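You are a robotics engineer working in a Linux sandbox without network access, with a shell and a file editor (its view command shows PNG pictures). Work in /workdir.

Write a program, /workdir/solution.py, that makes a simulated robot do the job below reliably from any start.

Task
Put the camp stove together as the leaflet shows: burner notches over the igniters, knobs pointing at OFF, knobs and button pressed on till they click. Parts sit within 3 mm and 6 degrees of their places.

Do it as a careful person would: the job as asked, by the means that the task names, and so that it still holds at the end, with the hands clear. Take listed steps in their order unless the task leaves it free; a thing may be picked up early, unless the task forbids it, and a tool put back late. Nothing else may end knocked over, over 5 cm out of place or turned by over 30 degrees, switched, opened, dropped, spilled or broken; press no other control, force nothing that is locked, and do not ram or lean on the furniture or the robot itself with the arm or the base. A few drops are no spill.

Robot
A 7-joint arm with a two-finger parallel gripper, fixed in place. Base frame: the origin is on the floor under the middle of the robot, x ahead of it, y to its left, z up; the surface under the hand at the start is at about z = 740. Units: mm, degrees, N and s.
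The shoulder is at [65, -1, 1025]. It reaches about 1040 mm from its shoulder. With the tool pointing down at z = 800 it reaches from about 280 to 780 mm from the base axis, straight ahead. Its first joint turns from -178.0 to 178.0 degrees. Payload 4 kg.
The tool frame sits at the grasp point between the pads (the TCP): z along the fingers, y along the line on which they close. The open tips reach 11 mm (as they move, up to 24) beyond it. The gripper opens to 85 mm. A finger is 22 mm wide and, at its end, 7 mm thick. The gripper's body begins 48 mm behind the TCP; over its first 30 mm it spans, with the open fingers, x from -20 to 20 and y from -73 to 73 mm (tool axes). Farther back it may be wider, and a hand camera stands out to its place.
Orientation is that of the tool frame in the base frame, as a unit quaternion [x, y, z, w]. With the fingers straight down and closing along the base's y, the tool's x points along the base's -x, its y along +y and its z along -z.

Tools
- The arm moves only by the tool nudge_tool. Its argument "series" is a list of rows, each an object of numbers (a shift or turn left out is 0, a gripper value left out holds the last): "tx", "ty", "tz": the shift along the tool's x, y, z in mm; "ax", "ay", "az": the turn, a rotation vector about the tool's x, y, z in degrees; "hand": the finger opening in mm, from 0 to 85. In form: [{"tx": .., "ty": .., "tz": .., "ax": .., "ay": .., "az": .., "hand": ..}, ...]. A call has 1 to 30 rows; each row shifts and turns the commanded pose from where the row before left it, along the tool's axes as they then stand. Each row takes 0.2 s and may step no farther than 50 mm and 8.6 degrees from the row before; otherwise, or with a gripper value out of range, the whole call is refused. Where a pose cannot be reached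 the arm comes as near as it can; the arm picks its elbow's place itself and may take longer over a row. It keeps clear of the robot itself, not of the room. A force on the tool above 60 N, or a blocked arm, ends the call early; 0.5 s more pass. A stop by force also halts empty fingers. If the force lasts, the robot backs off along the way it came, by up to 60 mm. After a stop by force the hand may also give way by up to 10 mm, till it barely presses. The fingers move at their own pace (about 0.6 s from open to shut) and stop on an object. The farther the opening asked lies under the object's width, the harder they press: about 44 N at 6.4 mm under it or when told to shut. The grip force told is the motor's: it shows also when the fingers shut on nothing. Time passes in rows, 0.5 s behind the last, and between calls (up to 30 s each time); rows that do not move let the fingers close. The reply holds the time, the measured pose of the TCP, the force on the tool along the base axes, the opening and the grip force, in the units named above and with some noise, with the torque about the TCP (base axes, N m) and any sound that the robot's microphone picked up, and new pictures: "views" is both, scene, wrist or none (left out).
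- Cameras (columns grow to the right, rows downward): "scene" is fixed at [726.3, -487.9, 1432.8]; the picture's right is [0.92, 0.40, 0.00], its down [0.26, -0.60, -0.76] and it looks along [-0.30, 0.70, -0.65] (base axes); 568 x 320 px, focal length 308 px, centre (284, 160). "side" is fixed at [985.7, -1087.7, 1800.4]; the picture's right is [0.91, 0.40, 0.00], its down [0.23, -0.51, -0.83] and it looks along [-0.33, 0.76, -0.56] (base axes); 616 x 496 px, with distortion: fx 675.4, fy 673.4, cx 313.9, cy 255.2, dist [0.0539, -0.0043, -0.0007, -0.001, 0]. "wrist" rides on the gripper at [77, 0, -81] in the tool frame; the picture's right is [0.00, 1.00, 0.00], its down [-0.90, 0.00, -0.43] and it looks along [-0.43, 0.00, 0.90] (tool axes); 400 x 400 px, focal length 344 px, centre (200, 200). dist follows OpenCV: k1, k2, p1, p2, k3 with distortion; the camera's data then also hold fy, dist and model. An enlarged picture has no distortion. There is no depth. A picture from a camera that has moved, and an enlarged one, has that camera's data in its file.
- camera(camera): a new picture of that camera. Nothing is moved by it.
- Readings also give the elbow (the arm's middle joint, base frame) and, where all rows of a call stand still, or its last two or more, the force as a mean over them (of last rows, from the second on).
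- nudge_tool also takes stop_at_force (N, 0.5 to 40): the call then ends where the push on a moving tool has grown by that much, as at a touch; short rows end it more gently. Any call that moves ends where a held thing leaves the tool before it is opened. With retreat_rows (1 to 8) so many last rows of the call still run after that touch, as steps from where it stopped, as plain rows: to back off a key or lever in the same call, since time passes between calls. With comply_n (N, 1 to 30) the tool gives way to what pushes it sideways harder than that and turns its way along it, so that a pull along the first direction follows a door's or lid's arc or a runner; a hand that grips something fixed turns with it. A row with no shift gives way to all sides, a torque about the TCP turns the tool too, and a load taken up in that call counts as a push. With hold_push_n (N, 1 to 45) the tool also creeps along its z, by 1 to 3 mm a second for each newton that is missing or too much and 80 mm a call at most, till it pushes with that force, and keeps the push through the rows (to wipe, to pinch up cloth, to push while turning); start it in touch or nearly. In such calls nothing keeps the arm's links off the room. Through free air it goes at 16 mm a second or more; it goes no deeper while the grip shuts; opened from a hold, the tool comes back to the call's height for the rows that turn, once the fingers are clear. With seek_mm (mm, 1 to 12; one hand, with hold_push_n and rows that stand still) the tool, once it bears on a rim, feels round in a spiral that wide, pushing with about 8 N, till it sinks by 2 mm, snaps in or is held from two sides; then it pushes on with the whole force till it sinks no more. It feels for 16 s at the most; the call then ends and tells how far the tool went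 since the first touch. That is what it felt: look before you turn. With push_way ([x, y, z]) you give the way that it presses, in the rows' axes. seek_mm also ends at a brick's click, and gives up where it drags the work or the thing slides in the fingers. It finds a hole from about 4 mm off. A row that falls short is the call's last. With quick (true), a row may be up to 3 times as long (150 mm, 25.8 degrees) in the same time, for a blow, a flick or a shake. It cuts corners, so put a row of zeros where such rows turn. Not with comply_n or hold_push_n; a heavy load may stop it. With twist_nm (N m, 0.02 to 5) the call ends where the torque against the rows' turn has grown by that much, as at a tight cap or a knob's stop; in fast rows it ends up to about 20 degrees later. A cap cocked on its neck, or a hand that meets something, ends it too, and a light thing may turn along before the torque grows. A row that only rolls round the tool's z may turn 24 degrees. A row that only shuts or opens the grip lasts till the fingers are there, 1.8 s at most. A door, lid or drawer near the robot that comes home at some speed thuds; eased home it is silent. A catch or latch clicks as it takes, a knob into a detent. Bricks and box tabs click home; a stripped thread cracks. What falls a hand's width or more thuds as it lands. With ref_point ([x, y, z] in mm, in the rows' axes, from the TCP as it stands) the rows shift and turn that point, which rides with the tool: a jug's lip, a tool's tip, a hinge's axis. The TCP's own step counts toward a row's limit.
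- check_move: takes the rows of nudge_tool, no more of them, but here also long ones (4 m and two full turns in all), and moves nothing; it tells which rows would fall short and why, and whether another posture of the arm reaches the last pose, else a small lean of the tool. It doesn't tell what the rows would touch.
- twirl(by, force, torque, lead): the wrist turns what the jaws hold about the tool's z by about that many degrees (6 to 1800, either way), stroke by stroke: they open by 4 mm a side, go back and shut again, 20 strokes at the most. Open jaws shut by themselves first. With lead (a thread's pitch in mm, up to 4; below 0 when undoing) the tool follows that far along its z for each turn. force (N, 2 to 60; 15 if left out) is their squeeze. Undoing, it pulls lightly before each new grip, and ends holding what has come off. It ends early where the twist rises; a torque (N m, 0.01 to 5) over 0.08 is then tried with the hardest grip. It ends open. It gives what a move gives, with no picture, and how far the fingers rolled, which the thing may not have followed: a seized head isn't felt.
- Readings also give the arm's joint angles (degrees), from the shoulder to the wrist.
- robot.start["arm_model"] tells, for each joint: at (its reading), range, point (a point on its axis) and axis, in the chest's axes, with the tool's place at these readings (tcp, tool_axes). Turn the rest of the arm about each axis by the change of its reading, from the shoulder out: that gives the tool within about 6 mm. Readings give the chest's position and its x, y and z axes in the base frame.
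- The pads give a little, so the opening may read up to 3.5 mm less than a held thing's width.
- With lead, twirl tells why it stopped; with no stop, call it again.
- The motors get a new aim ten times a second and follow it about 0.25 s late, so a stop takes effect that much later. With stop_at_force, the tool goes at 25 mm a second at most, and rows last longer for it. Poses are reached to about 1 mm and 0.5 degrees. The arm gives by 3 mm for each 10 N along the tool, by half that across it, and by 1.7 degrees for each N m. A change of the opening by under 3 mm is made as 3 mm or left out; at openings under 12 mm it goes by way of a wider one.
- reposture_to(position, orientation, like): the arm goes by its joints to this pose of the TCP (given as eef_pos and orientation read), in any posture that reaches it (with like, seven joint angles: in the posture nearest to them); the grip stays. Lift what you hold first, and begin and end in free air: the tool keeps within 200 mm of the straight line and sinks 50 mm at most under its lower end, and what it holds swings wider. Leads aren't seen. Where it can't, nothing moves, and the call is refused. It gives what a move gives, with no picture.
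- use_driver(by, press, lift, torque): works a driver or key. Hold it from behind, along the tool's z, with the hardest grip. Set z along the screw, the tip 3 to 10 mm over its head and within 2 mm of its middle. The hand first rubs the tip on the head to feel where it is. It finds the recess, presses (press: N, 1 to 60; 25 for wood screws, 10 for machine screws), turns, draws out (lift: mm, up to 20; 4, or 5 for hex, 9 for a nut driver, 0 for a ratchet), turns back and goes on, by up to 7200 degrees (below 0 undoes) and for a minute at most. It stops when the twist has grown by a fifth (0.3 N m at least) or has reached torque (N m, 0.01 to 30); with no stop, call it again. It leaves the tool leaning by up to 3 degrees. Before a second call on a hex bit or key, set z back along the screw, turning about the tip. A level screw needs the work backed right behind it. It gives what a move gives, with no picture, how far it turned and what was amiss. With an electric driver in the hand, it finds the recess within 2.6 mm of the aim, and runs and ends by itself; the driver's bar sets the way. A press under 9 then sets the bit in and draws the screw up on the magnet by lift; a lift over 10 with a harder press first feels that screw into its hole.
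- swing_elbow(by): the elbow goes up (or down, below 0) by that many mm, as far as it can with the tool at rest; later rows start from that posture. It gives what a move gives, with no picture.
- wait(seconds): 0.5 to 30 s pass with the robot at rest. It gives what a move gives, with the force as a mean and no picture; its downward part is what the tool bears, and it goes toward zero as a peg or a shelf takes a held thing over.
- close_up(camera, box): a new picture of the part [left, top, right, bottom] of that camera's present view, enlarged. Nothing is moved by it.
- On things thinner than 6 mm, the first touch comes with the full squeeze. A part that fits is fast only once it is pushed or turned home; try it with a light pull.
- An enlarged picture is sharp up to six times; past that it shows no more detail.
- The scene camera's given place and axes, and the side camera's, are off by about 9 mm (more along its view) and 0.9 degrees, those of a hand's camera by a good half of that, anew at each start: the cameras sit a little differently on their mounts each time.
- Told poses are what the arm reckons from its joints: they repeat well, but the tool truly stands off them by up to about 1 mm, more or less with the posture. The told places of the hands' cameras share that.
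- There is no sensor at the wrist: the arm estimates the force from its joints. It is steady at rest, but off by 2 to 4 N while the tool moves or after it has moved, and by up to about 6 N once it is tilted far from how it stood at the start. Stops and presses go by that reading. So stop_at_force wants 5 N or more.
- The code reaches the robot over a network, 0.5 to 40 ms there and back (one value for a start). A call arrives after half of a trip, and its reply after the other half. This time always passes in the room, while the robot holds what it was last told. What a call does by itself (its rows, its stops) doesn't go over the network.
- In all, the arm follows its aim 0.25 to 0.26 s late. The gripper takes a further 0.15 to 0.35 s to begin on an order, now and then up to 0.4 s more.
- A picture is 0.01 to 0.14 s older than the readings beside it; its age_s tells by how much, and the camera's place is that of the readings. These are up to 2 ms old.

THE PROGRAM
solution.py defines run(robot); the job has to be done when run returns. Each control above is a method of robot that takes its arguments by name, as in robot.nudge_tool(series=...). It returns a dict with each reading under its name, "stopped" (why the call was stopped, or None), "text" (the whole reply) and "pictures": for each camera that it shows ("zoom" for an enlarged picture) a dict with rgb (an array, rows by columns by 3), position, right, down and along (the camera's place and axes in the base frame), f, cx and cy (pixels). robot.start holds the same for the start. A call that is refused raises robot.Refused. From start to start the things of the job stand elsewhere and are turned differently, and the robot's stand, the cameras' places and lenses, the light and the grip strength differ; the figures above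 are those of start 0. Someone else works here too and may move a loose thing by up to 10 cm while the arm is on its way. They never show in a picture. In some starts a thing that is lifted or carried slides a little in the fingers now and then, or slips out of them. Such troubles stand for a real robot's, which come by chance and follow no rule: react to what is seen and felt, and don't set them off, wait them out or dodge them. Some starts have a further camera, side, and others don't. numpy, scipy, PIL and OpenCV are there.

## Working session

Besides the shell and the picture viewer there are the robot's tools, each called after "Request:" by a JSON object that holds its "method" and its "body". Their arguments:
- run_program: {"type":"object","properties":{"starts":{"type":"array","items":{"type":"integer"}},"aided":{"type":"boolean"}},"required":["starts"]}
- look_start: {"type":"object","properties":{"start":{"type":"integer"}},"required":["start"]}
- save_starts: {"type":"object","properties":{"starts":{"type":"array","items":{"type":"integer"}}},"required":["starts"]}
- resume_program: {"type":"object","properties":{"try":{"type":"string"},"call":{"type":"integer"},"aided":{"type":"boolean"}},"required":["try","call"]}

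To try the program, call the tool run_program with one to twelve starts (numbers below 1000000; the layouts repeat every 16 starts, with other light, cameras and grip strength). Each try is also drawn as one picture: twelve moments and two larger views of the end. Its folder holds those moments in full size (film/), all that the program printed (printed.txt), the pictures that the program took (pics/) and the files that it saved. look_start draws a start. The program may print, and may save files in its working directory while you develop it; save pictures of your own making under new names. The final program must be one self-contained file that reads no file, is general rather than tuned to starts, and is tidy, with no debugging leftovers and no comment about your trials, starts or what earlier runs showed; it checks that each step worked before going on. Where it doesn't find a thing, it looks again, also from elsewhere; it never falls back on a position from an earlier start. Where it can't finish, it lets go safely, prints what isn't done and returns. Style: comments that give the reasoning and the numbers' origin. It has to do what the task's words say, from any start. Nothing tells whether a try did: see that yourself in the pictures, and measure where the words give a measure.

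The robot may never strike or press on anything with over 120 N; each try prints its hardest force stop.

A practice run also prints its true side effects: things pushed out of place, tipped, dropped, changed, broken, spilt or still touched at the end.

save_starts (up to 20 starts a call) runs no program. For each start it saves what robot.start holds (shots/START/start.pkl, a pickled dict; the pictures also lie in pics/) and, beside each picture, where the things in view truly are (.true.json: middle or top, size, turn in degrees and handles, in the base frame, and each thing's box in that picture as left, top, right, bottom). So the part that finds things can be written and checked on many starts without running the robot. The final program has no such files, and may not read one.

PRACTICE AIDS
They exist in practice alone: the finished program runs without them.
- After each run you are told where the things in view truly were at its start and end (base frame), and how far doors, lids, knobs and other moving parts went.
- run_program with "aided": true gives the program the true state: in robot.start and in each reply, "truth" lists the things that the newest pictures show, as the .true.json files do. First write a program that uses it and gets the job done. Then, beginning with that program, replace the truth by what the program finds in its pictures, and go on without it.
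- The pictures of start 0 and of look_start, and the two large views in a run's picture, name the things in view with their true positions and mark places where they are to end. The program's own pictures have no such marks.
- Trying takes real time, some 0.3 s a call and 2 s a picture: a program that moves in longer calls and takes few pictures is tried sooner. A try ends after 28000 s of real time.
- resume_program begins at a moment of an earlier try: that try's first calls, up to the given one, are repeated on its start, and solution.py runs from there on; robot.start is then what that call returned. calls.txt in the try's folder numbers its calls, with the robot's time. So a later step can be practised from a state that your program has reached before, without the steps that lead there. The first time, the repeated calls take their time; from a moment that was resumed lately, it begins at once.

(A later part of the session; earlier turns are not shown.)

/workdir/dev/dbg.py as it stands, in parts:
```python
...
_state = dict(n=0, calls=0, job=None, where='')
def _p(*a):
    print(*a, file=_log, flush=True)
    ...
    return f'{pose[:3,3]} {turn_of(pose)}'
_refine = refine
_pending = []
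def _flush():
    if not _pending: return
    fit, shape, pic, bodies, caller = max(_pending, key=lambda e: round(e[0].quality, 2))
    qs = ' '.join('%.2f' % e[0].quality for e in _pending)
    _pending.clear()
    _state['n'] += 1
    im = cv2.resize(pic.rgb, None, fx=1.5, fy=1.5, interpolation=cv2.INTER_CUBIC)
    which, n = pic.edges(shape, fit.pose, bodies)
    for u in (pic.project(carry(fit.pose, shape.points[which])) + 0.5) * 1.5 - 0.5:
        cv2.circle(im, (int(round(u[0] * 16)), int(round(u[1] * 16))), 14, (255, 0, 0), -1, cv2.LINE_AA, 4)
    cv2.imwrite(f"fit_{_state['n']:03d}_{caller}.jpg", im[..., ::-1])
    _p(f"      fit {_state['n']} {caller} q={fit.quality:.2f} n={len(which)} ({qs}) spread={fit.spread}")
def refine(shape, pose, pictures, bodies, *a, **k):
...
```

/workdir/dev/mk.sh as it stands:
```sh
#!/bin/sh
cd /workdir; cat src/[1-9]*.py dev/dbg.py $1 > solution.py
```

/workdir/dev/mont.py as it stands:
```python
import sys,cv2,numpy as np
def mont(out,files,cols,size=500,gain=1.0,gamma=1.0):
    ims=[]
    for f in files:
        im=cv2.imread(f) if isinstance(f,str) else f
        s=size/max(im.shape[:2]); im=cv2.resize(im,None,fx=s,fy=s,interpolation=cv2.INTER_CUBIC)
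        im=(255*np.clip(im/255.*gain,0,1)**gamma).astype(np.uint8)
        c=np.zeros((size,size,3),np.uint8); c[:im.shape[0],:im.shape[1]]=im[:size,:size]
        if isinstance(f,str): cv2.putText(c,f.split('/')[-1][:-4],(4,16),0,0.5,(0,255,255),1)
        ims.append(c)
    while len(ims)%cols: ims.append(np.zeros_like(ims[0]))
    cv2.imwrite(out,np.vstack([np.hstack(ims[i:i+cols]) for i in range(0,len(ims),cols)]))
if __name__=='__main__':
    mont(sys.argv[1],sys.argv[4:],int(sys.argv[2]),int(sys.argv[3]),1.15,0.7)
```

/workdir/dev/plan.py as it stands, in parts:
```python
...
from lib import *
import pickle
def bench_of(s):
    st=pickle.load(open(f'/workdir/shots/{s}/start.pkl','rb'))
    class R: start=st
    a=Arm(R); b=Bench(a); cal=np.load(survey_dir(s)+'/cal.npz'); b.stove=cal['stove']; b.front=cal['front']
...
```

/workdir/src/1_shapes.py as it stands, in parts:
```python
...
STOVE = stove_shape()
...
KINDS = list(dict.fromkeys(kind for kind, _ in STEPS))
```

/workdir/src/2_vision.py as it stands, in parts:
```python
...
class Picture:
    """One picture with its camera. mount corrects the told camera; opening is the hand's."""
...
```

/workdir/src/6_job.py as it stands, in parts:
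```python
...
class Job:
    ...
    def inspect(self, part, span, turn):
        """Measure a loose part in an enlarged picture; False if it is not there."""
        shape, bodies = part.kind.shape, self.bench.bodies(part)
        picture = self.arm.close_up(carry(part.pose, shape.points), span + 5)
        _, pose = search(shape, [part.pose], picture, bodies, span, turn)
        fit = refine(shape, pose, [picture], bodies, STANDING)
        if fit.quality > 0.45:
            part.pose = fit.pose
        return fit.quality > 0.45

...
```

```bash
cd /workdir; grep -n "!!" runs/012_start*/log.txt; echo; awk '/===== small drip/{c++} c>=1 && n<22 {print; n++}' runs/012_start3/log.txt | cut -c1-220; echo; awk '/===== knob/{c++} c>=1 {print}' runs/012_start4/log.txt | cut -c1-200 | head -120
```

```text
runs/012_start3/log.txt:35:  !! take t=97.2: it was no longer where it had been seen
runs/012_start3/log.txt:41:  !! take t=108.1: it was no longer where it had been seen
runs/012_start4/log.txt:247:  !! seat t=403.5: it did not click
runs/012_start4/log.txt:261:  !! seat t=423.1: it did not click
runs/012_start4/log.txt:275:  !! seat t=442.8: it did not click

  locate t=84.8 ===== small drip bowl [625.33  17.34 740.  ] [-0.   -0.   -0.05]
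      fit 14 inspect q=0.42 n=316 (0.42) spread=[0.03 0.04 0.01 0.01 0.01 5.  ]
  inspect t=97.2 False [625.33  17.34 740.  ] [-0.   -0.   -0.05]
  !! take t=97.2: it was no longer where it had been seen
      fit 15 inspect q=0.52 n=582 (0.52) spread=[0.04 0.04 0.01 0.01 0.01 5.  ]
  inspect t=101.1 True [625.46  16.59 740.  ] [ 0.   -0.   -0.04]
  locate t=101.1 ===== small drip bowl [625.46  16.59 740.  ] [ 0.   -0.   -0.04]
      fit 16 inspect q=0.45 n=312 (0.45) spread=[0.03 0.04 0.01 0.01 0.01 5.  ]
  inspect t=108.1 False [625.46  16.59 740.  ] [ 0.   -0.   -0.04]
  !! take t=108.1: it was no longer where it had been seen
      fit 17 inspect q=0.66 n=582 (0.66) spread=[0.03 0.04 0.01 0.01 0.01 5.  ]
  inspect t=112.0 True [625.62  16.69 740.  ] [ 0.   -0.   -0.05]
  locate t=112.0 ===== small drip bowl [625.62  16.69 740.  ] [ 0.   -0.   -0.05]
      fit 18 inspect q=0.46 n=316 (0.46) spread=[0.03 0.04 0.01 0.01 0.01 5.  ]
  inspect t=118.8 True [625.84  16.95 740.01] [-0.   -0.   -0.06]
      nudge t=122.1 {'stop_at_force': 8.0} pos=[577.7, -11.5, 784.4] F=[0.4, 0.5, 0.4] w=16.7 gf=0.1 stopped=None [] 
      nudge t=124.0 {} pos=[577.7, -11.5, 784.4] F=[-0.4, 1.2, -1.4] w=3.6 gf=27.0 stopped=None [] 
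  take t=124.0 tilt 0 miss [-0.62  0.14 -0.67] [-0.23  0.53  0.04] q=[-17.6, 49.1, -27.2, 89.8, 27.1, 47.8, 100.0]
      fit 19 measure_held q=0.80 n=179 (0.76 0.76 0.80 0.77 0.78 0.78 0.78 0.54) spread=[2.09 0.05 0.2  0.11 0.1  2.15]
  measure_held t=128.8 change [ 0.   -0.88  0.04] [ 1.81  0.31 -0.19] F=[-1.3, -1.2, -1.5] w=3.6
      fit 20 fit_stove q=0.83 n=135 (0.83) spread=[0.11 0.09 0.22 0.07 0.09 0.04]
  bring t=128.8 stove change [0.71 1.02 0.04] [0.   0.04 0.02] q=[17.5, 47.8, -29.1, 69.3, 22.6, 68.1, 73.5]

  locate t=329.4 ===== knob [195.39 689.51 740.  ] [  0.    -0.   107.82]
      fit 70 inspect q=0.83 n=223 (0.83) spread=[0.02 0.02 0.01 0.01 0.01 0.13]
  inspect t=338.1 True [195.43 689.96 740.  ] [ -0.    -0.   107.74]
      nudge t=341.5 {'stop_at_force': 8.0} pos=[196.4, 688.9, 766.8] F=[0.6, -0.2, -0.1] w=51.1 gf=0.1 stopped=None [] 
      nudge t=343.5 {} pos=[196.4, 688.7, 766.5] F=[0.6, -0.3, 0.0] w=38.0 gf=39.0 stopped=None [] 
  take t=343.5 tilt -8 miss [-0.21 -0.14 -0.71] [-0.23 -0.1   0.15] q=[78.5, 65.7, 7.2, 47.9, -14.3, 61.9, -127.0]
      fit 71 measure_held q=0.84 n=223 (0.81 0.78 0.83 0.81 0.84 0.77 0.83 0.83) spread=[0.05 0.03 0.06 0.2  0.17 0.32]
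  measure_held t=351.8 change [ 0.21  0.22 -0.53] [-0.63  1.19 -1.12] F=[2.9, 0.1, -0.2] w=38.0
      fit 72 fit_stove q=0.70 n=117 (0.70) spread=[0.17 0.11 0.2  0.08 0.09 0.04]
  bring t=351.8 stove change [0.07 0.82 0.09] [-0.03  0.01  0.02] q=[31.1, 45.4, -30.3, 72.8, 31.8, 67.0, 90.3]
      fit 73 measure_held q=0.82 n=223 (0.79 0.80 0.79 0.80 0.82 0.81 0.80 0.80) spread=[0.06 0.03 0.06 0.21 0.16 0.33]
  measure_held t=354.8 change [ 0.2  -0.02  0.07] [ 0.21  1.2  -0.04] F=[1.7, 1.4, -1.6] w=38.0
      nudge t=355.9 {'stop_at_force': 8.0} pos=[451.8, 408.8, 852.7] F=[0.8, 2.3, -1.2] w=38.0 gf=39.0 stopped=None [] 
      nudge t=358.2 {'stop_at_force': 8.0} pos=[451.1, 409.5, 840.5] F=[0.3, -1.0, 5.5] w=38.0 gf=38.4 stopped=None [] 
      nudge t=359.9 {'hold_push_n': 12, 'push_way': [0.17968778886924544, 0.0012551602977610224, 0.9837228893870004]} pos=[451.0, 409.5, 840.2] F=[-1.1, -2.8, 11.9] w=38.0 gf=38.9 stopped=None [] 
      nudge t=361.7 {'hold_push_n': 17, 'push_way': [0.18160036609028735, 0.000827300104111986, 0.9833720672311226]} pos=[450.9, 409.2, 839.2] F=[-2.1, -3.8, 17.1] w=38.0 gf=38.9 stopped=None [('heard
      fit 74 measure_held q=0.80 n=224 (0.75 0.75 0.77 0.74 0.79 0.78 0.78 0.80) spread=[0.06 0.03 0.06 0.21 0.18 0.28]
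  measure_held t=361.7 change [ 0.12  0.19 -1.54] [-0.97 -3.68 -1.06] F=[-2.1, -3.8, 17.1] w=38.0
  seat t=361.7 part in goal [-0.83  0.1   1.57] [ 1.75 -3.5   1.33]
      nudge t=363.7 {} pos=[450.9, 409.2, 839.2] F=[1.6, 1.2, -1.1] w=46.0 gf=0.0 stopped=None [] 
  release t=366.2 
      fit 75 fit_stove q=0.81 n=206 (0.81) spread=[0.08 0.12 0.22 0.09 0.08 0.04]
      fit 76 verify q=0.94 n=254 (0.94) spread=[0.03 0.04 0.15 0.16 0.08 0.1 ]
  verify t=369.7 [-0.29 -0.17  1.22] [ 0.07  0.24 -1.08] stove change [ 0.82 -0.26  0.38] [ 0.03 -0.06 -0.07]
      fit 77 inspect q=0.95 n=260 (0.95) spread=[0.01 0.02 0.01 0.01 0.01 0.09]
  inspect t=372.8 True [752.99  97.61 740.  ] [  0.     0.   -85.69]
  locate t=372.8 ===== knob [752.99  97.61 740.  ] [  0.     0.   -85.69]
      fit 78 inspect q=0.81 n=317 (0.81) spread=[0.01 0.02 0.01 0.01 0.01 0.1 ]
  inspect t=379.4 True [752.48  98.11 740.  ] [  0.    -0.   -85.81]
      nudge t=382.8 {'stop_at_force': 8.0} pos=[750.6, 98.4, 764.9] F=[1.2, 1.4, 0.5] w=52.0 gf=0.0 stopped=None [] 
      nudge t=384.4 {} pos=[750.5, 98.3, 764.9] F=[1.4, 1.6, 0.6] w=36.9 gf=38.9 stopped=None [] 
  take t=384.4 tilt 8 miss [-0.39 -0.33  0.83] [-0.3  -0.21  0.14] q=[9.1, 63.2, 1.9, 53.7, -0.9, 55.3, -3.8]
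      fit 79 measure_held q=0.86 n=297 (0.57 0.39 0.86 0.74 0.86 0.72 0.76 0.76) spread=[0.07 0.02 0.07 0.08 0.12 0.1 ]
  measure_held t=388.6 change [-0.23  0.03 -5.2 ] [-0.24  1.44  0.36] F=[1.8, 1.2, -3.0] w=36.9
      fit 80 fit_stove q=0.98 n=84 (0.98) spread=[0.11 0.18 0.4  0.09 0.1  0.06]
  bring t=388.6 stove change [-0.29 -0.3  -1.49] [-0.02  0.    0.03] q=[16.0, 39.8, -12.2, 79.0, 5.3, 54.6, 23.6]
      fit 81 measure_held q=0.78 n=298 (0.78 0.78 0.78 0.78 0.72 0.72 0.72 0.73) spread=[0.09 0.03 0.08 0.09 0.15 0.11]
  measure_held t=391.7 change [-0.83  0.01  0.63] [-0.03 -0.86 -0.02] F=[0.7, -1.5, 0.1] w=36.9
      nudge t=392.5 {'stop_at_force': 8.0} pos=[614.4, 278.9, 845.9] F=[1.4, 0.8, -0.7] w=36.9 gf=38.7 stopped=None [] 
      nudge t=394.9 {'stop_at_force': 8.0} pos=[614.2, 279.5, 834.9] F=[0.6, 1.3, 6.5] w=36.9 gf=39.1 stopped=None [] 
      nudge t=396.6 {'hold_push_n': 12, 'push_way': [-0.1267152380095741, 0.0008674881819721106, 0.991938756133881]} pos=[614.4, 279.6, 834.8] F=[-1.7, -0.2, 12.4] w=36.9 gf=38.7 stopped=None [] 
      nudge t=398.3 {'hold_push_n': 17, 'push_way': [-0.12763703592664769, -0.0017968320591615489, 0.9918193174436617]} pos=[614.4, 279.6, 834.7] F=[-3.4, -1.1, 16.8] w=36.9 gf=39.0 stopped=None [] 
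      nudge t=400.1 {'hold_push_n': 22, 'push_way': [-0.12763703592664769, -0.0017968320591615489, 0.9918193174436617]} pos=[614.3, 279.6, 834.4] F=[-4.8, -1.6, 21.9] w=36.9 gf=38.7 stopped=None [] 
      nudge t=401.8 {'hold_push_n': 27, 'push_way': [-0.13039513525687527, -0.0009249017792351197, 0.991461675133255]} pos=[614.4, 279.7, 834.3] F=[-5.0, -1.7, 27.3] w=36.9 gf=38.7 stopped=None [] 
      nudge t=403.5 {'hold_push_n': 32, 'push_way': [-0.1267152380095741, 0.0008674881819721106, 0.991938756133881]} pos=[614.4, 279.7, 834.3] F=[-6.6, -2.6, 31.4] w=36.9 gf=38.8 stopped=None [] 
  !! seat t=403.5: it did not click
      fit 82 measure_held q=0.90 n=297 (0.90 0.90 0.90 0.90 0.90 0.90 0.89 0.78) spread=[0.07 0.03 0.07 0.08 0.12 0.1 ]
  measure_held t=407.8 change [ 0.61  0.01 -0.43] [0.03 0.64 0.07] F=[0.0, 1.2, -0.7] w=36.9
      fit 83 fit_stove q=0.96 n=84 (0.96) spread=[0.1  0.19 0.4  0.09 0.1  0.06]
  bring t=407.8 stove change [ 0.07  0.1  -0.28] [-0.04 -0.    0.01] q=[16.5, 41.2, -12.1, 77.4, 5.8, 55.6, 23.3]
      fit 84 measure_held q=0.80 n=298 (0.79 0.80 0.79 0.79 0.79 0.80 0.73 0.74) spread=[0.1  0.03 0.09 0.09 0.16 0.1 ]
  measure_held t=410.7 change [-0.52 -0.03  0.39] [ 0.03 -0.51 -0.02] F=[1.0, 1.3, -0.2] w=36.9
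      nudge t=411.8 {'stop_at_force': 8.0} pos=[614.8, 279.2, 845.7] F=[1.9, 0.0, -2.0] w=36.9 gf=38.9 stopped=None [] 
      nudge t=414.4 {'stop_at_force': 8.0} pos=[614.1, 279.7, 835.5] F=[2.6, 0.9, -0.3] w=36.9 gf=38.2 stopped=stopped in row 9: the force on the tool changed by as much as was asked; the commanded po
      nudge t=416.2 {'hold_push_n': 12, 'push_way': [-0.12234909298842964, -0.0036568371257940796, 0.9924803912355871]} pos=[614.2, 279.7, 835.3] F=[-0.9, -1.7, 11.7] w=36.9 gf=38.0 stopped=None [] 
      nudge t=417.9 {'hold_push_n': 17, 'push_way': [-0.1295410109859339, -0.007010595900651388, 0.9915492816889436]} pos=[614.2, 279.7, 835.1] F=[-2.5, -2.5, 16.2] w=36.9 gf=39.0 stopped=None [] 
      nudge t=419.6 {'hold_push_n': 22, 'push_way': [-0.1295410109859339, -0.007010595900651388, 0.9915492816889436]} pos=[614.3, 279.5, 834.3] F=[-6.6, -3.1, 22.2] w=36.9 gf=38.7 stopped=None [] 
      nudge t=421.4 {'hold_push_n': 27, 'push_way': [-0.1232653861623089, -0.0017488709377268125, 0.9923722013562754]} pos=[614.3, 279.5, 834.3] F=[-8.1, -4.0, 26.6] w=36.9 gf=38.7 stopped=None [] 
      nudge t=423.1 {'hold_push_n': 32, 'push_way': [-0.1232653861623089, -0.0017488709377268125, 0.9923722013562754]} pos=[614.3, 279.5, 834.3] F=[-8.6, -4.8, 31.7] w=36.9 gf=39.0 stopped=None [] 
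  !! seat t=423.1: it did not click
      fit 85 measure_held q=0.86 n=297 (0.86 0.86 0.86 0.86 0.86 0.85 0.85 0.75) spread=[0.08 0.03 0.08 0.09 0.14 0.1 ]
  measure_held t=427.4 change [ 0.51  0.02 -0.35] [-0.01  0.75  0.01] F=[2.0, 1.1, -2.3] w=36.9
      fit 86 fit_stove q=0.98 n=84 (0.98) spread=[0.1  0.19 0.39 0.09 0.1  0.06]
  bring t=427.4 stove change [ 0.18  0.1  -0.06] [-0.02 -0.01 -0.04] q=[16.6, 41.3, -12.0, 77.1, 6.1, 56.0, 23.2]
      fit 87 measure_held q=0.79 n=298 (0.77 0.79 0.78 0.78 0.74 0.74 0.77 0.79) spread=[0.1  0.03 0.09 0.09 0.15 0.11]
  measure_held t=430.5 change [-0.79  0.03  0.63] [-0.07 -0.84  0.02] F=[0.6, 0.1, -2.5] w=36.9
      nudge t=431.5 {'stop_at_force': 8.0} pos=[614.8, 279.0, 845.7] F=[0.8, 1.5, -0.3] w=36.9 gf=39.0 stopped=None [] 
      nudge t=434.2 {'stop_at_force': 8.0} pos=[614.3, 279.9, 835.5] F=[0.1, 0.0, 0.5] w=36.9 gf=38.9 stopped=stopped in row 9: the force on the tool changed by as much as was asked; the commanded pos
      nudge t=435.9 {'hold_push_n': 12, 'push_way': [-0.1249937530110484, -0.002726685737475046, 0.9921537818771353]} pos=[614.4, 279.9, 835.3] F=[-4.3, -2.4, 11.7] w=36.9 gf=38.8 stopped=None [] 
      nudge t=437.6 {'hold_push_n': 17, 'push_way': [-0.12855820943846072, -0.004460814978106055, 0.9916919319605801]} pos=[614.4, 279.9, 835.2] F=[-5.9, -3.4, 16.1] w=36.9 gf=39.4 stopped=None [] 
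      nudge t=439.4 {'hold_push_n': 22, 'push_way': [-0.12855820943846072, -0.004460814978106055, 0.9916919319605801]} pos=[614.4, 279.6, 834.4] F=[-6.3, -2.9, 21.5] w=36.9 gf=39.0 stopped=None [] 
      nudge t=441.1 {'hold_push_n': 27, 'push_way': [-0.1232105353124699, -0.0018593139131657804, 0.9923788122182914]} pos=[614.4, 279.6, 834.4] F=[-7.7, -3.9, 26.8] w=36.9 gf=39.1 stopped=None [] 
      nudge t=442.8 {'hold_push_n': 32, 'push_way': [-0.1249937530110484, -0.002726685737475046, 0.9921537818771353]} pos=[614.4, 279.6, 834.4] F=[-9.1, -4.7, 31.0] w=36.9 gf=39.1 stopped=None [] 
  !! seat t=442.8: it did not click
      fit 88 measure_held q=0.85 n=297 (0.85 0.85 0.85 0.85 0.84 0.84 0.84 0.76) spread=[0.08 0.03 0.08 0.08 0.15 0.1 ]
  measure_held t=447.1 change [ 0.8  -0.05 -0.67] [0.13 0.91 0.  ] F=[1.2, 1.3, -2.6] w=36.9
      fit 89 fit_stove q=0.96 n=84 (0.96) spread=[0.1  0.19 0.4  0.09 0.1  0.06]
  bring t=447.1 stove change [-0.15 -0.55 -0.06] [-0.03 -0.01  0.05] q=[16.4, 41.2, -12.2, 77.4, 6.1, 55.6, 23.2]
      fit 90 measure_held q=0.82 n=297 (0.80 0.80 0.81 0.81 0.73 0.73 0.82 0.81) spread=[0.1  0.03 0.09 0.09 0.16 0.11]
  measure_held t=450.0 change [-0.7   0.03  0.58] [-0.06 -0.7   0.02] F=[0.3, 0.7, -0.2] w=36.9
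      nudge t=450.9 {'stop_at_force': 8.0} pos=[614.3, 278.9, 847.3] F=[2.3, 1.3, -0.7] w=36.9 gf=38.9 stopped=None [] 
      nudge t=453.3 {'stop_at_force': 8.0} pos=[614.2, 279.2, 835.5] F=[1.4, 1.7, 0.7] w=36.9 gf=39.1 stopped=stopped in row 9: the force on the tool changed by as much as was asked; the commanded pos
      nudge t=455.0 {'hold_push_n': 12, 'push_way': [-0.1249937530110484, -0.002726685737475046, 0.9921537818771353]} pos=[614.5, 279.4, 835.3] F=[-3.2, 0.3, 12.7] w=36.9 gf=39.2 stopped=None [] 
      nudge t=456.7 {'hold_push_n': 17, 'push_way': [-0.13131562853759768, -0.00359127164847195, 0.991334105369992]} pos=[614.6, 279.5, 835.2] F=[-4.9, -0.9, 17.1] w=36.9 gf=38.5 stopped=None [] 
      nudge t=458.5 {'hold_push_n': 22, 'push_way': [-0.1303923872767913, -0.005504522929678395, 0.9914471874828108]} pos=[614.2, 279.7, 834.1] F=[-7.8, -1.3, 21.4] w=36.9 gf=39.0 stopped=None [('hear
      fit 91 measure_held q=0.86 n=297 (0.85 0.86 0.81 0.79 0.80 0.80 0.80 0.80) spread=[0.08 0.02 0.08 0.08 0.15 0.1 ]
  measure_held t=458.5 change [ 0.8  -0.04 -0.49] [ 0.03  1.14 -0.  ] F=[-7.8, -1.3, 21.4] w=36.9
  seat t=458.5 part in goal [-0.32  1.66  2.32] [ 1.72  0.02 -0.09]
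      nudge t=461.0 {} pos=[614.2, 279.7, 834.0] F=[0.0, 0.8, -0.8] w=46.0 gf=0.2 stopped=None [] 
  release t=463.6 
      fit 92 fit_stove q=0.87 n=180 (0.87) spread=[0.09 0.12 0.25 0.09 0.08 0.04]
      fit 93 verify q=0.96 n=279 (0.96) spread=[0.03 0.04 0.15 0.17 0.08 0.09]
  verify t=465.9 [-0.06 -0.18  1.44] [0.45 0.24 0.12] stove change [-0.26  0.48  1.3 ] [-0.02  0.   -0.01]
      fit 94 inspect q=1.00 n=180 (1.00) spread=[0.01 0.01 0.01 0.01 0.01 5.  ]
  inspect t=468.7 True [807.92 -52.35 740.  ] [ 0. -0.  0.]
  locate t=468.7 ===== igniter button [807.92 -52.35 740.  ] [ 0. -0.  0.]
      nudge t=472.2 {} pos=[803.9, -53.4, 913.3] F=[1.0, 1.0, -1.2] w=34.0 gf=0.1 stopped=None [] 
      fit 95 inspect q=0.98 n=223 (0.98) spread=[0.01 0.01 0.01 0.01 0.01 5.  ]
  inspect t=473.7 True [807.82 -52.27 740.  ] [ 0.   -0.   -0.01]
      nudge t=476.6 {'stop_at_force': 8.0} pos=[803.9, -53.4, 769.0] F=[0.9, 1.4, -1.1] w=34.0 gf=0.1 stopped=None [] 
      nudge t=478.2 {} pos=[803.8, -53.4, 768.9] F=[1.0, 1.5, -0.9] w=20.0 gf=38.7 stopped=None [] 
  take t=478.2 tilt 16 miss [-0.39  0.05  0.77] [-0.15 -0.02  0.12] q=[-8.1, 65.3, -4.3, 50.2, -2.4, 49.7, 23.1]
      fit 96 measure_held q=0.93 n=219 (0.93 0.93 0.93 0.93 0.93 0.93 0.93 0.93) spread=[0.07 0.05 0.07 0.79 0.11 2.75]
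  measure_held t=484.0 change [ 0.5   0.36 -0.65] [-0.03  0.06 -0.1 ] F=[1.7, 1.1, -0.8] w=20.0
      fit 97 fit_stove q=0.95 n=118 (0.95) spread=[0.12 0.1  0.19 0.09 0.09 0.04]
  bring t=484.0 stove change [-0.05  0.09  0.27] [ 0.13  0.04 -0.06] q=[41.4, 30.1, 2.2, 97.6, 6.6, 37.4, -22.7]
      fit 98 measure_held q=0.90 n=220 (0.90 0.90 0.90 0.90 0.90 0.90 0.90 0.90) spread=[0.07 0.04 0.08 0.8  0.11 2.76]
  measure_held t=487.1 change [ 0.15 -0.05 -0.18] [ 0.12 -0.05  0.08] F=[1.4, 2.7, -0.6] w=20.0
      nudge t=488.1 {'stop_at_force': 8.0} pos=[529.3, 341.4, 855.2] F=[0.7, 1.1, -1.3] w=20.0 gf=39.0 stopped=None [] 
      nudge t=490.6 {'stop_at_force': 8.0} pos=[529.5, 342.3, 842.7] F=[0.8, 1.2, 0.8] w=20.0 gf=39.0 stopped=stopped in row 9: the force on the tool changed by as much as was asked; the commanded pos
      nudge t=492.3 {'hold_push_n': 12, 'push_way': [-0.2749998750918074, -0.00478648193577777, 0.9614323472247899]} pos=[529.4, 342.2, 841.6] F=[-3.2, -2.0, 12.7] w=20.0 gf=38.5 stopped=None [('heard
      fit 99 measure_held q=0.90 n=221 (0.90 0.90 0.90 0.90 0.90 0.90 0.90 0.90) spread=[0.07 0.03 0.08 0.8  0.11 2.76]
  measure_held t=492.3 change [ 0.13  0.04 -0.06] [-0.19  0.02 -0.12] F=[-3.2, -2.0, 12.7] w=20.0
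  seat t=492.3 part in goal [0.32 0.03 0.8 ] [-0.03 -0.32 -0.07]
      nudge t=494.4 {} pos=[529.4, 342.2, 841.6] F=[0.8, 1.3, -0.2] w=27.6 gf=0.1 stopped=None [] 
  release t=496.8 
      nudge t=499.4 {} pos=[501.7, 334.9, 957.3] F=[1.6, 0.9, -1.3] w=85.2 gf=0.0 stopped=None [] 
      fit 100 fit_stove q=0.86 n=105 (0.86) spread=[0.13 0.11 0.23 0.1  0.09 0.04]
      fit 101 verify q=1.00 n=180 (1.00) spread=[0.17 0.16 0.2  0.56 0.57 5.  ]
  verify t=499.4 [-0.47  0.2   0.68] [0.96 0.94 0.  ] stove change [ 0.46 -0.08  0.38] [ 0.01 -0.01  0.  ]
```

View /workdir/runs/012_start4/film.png

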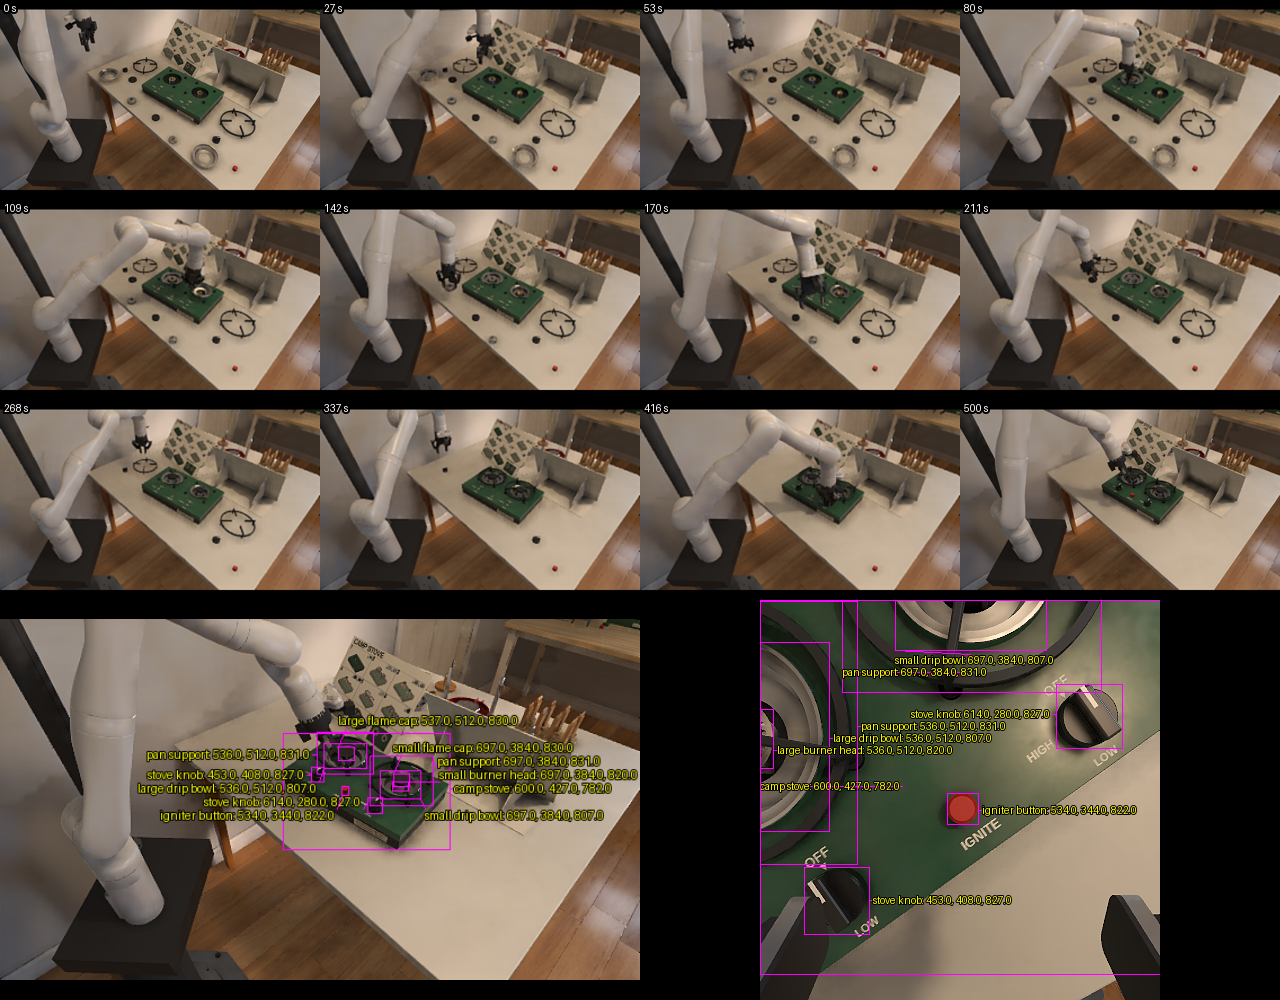

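```bash
cd /workdir; d=runs/012_start3; python3 dev/mont.py /tmp/m.png 3 500 $d/fit_013* $d/fit_014* $d/fit_015* $d/fit_017* $d/fit_018* $d/fit_019*; for s in 0 1 2 3 4 5; do grep -h " fit " runs/012_start$s/log.txt | awk '{split($4,a,"="); if (a[2]<0.62) printf "%s:%s:%s ", $2,$3,a[2]}'; echo; done
```

```text
14:inspect:0.47 
14:inspect:0.52 
5:inspect:0.47 13:inspect:0.60 14:inspect:0.46 15:measure_held:0.59 18:measure_held:0.60 57:measure_held:0.60 62:inspect:0.57 
5:inspect:0.52 14:inspect:0.42 15:inspect:0.52 16:inspect:0.45 18:inspect:0.46 58:inspect:0.51 66:inspect:0.51 
13:inspect:0.60 14:inspect:0.47 54:inspect:0.54 
5:inspect:0.49 38:inspect:0.58 
```

View /tmp/m.png

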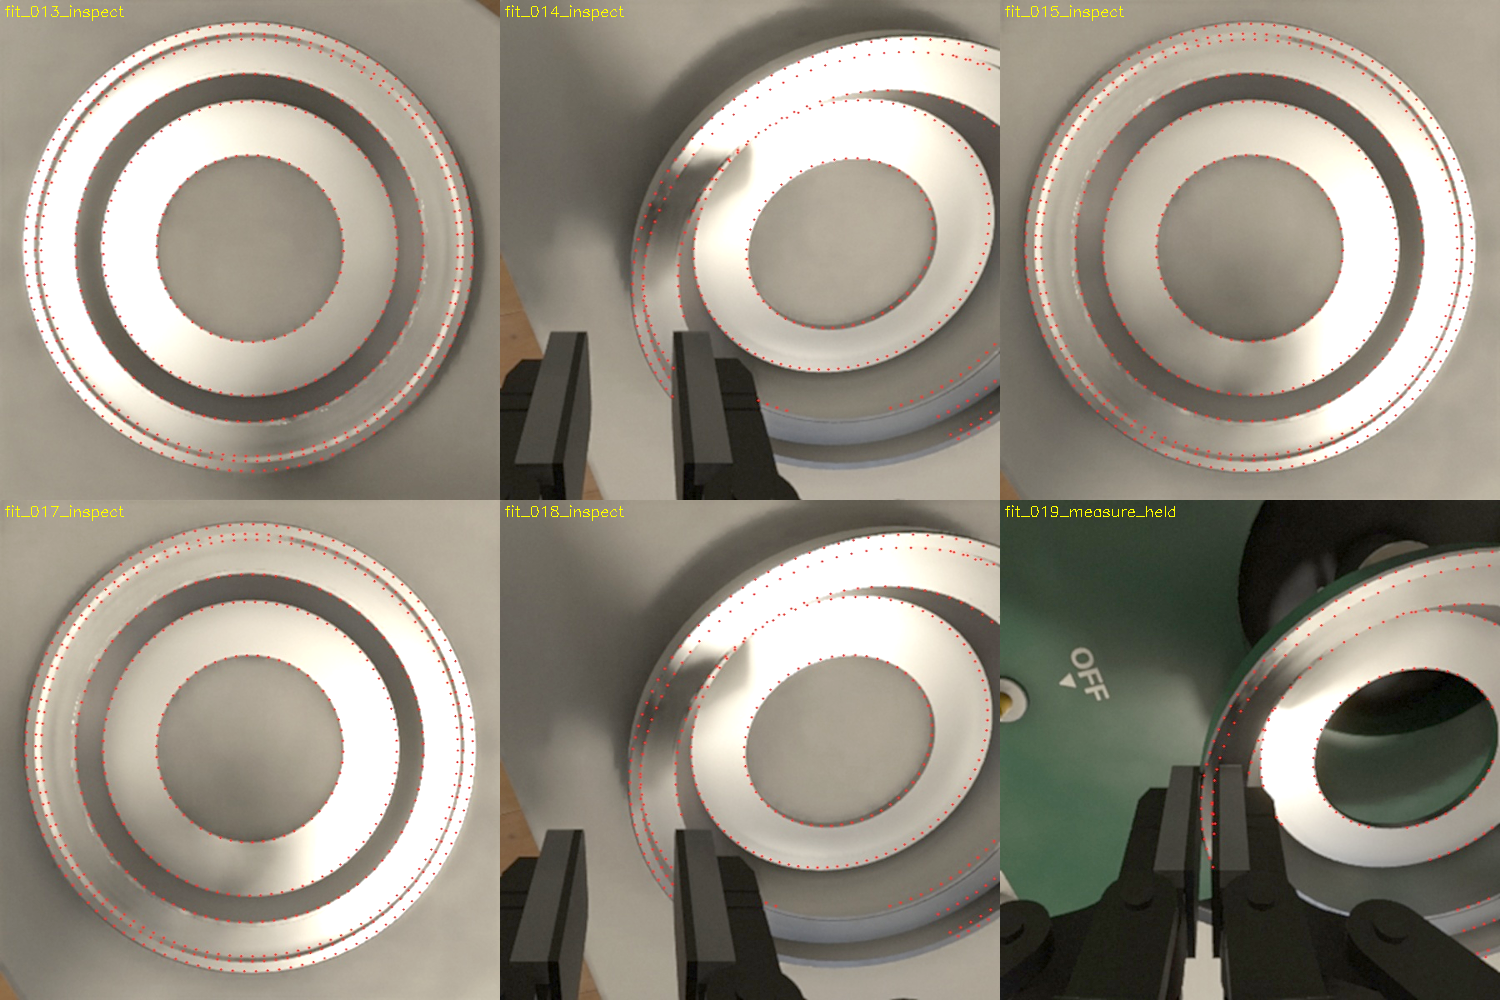

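```bash
cd /workdir; python3 - <<'EOF'
p='dev/dbg.py'; s=open(p).read()
s=s.replace("""    _p(f"      fit {_state['n']}""","""    import pickle
    names = {id(k.shape): k.name for k in KINDS}; names[id(STOVE)] = 'stove'
    pickle.dump(dict(png=cv2.imencode('.png', pic.rgb)[1], told=pic.told, mount=pic.mount, focal=pic.focal, middle=pic.middle, opening=pic.opening_, shape=names[id(shape)], pose=fit.pose, quality=fit.quality, bodies=[(names[id(b)], q) for b, q in bodies], caller=caller), open(f"fit_{_state['n']:03d}.pkl", 'wb'))
    _p(f"      fit {_state['n']}""")
s=s.replace("_refine = refine\n","""_refine = refine
_pinit = Picture.__init__
def _pinit2(self, data, mount=np.eye(4), opening=None):
    _pinit(self, data, mount, opening); self.opening_ = opening
Picture.__init__ = _pinit2
""")
open(p,'w').write(s)
p='src/6_job.py'; s=open(p).read()
s=s.replace("""        if fit.quality > 0.45:
            part.pose = fit.pose
        return fit.quality > 0.45""","""        if fit.quality > 0.35:
            part.pose = fit.pose
        return fit.quality > 0.35""")
open(p,'w').write(s)
EOF
sh dev/mk.sh
```

```text
(no output)
```

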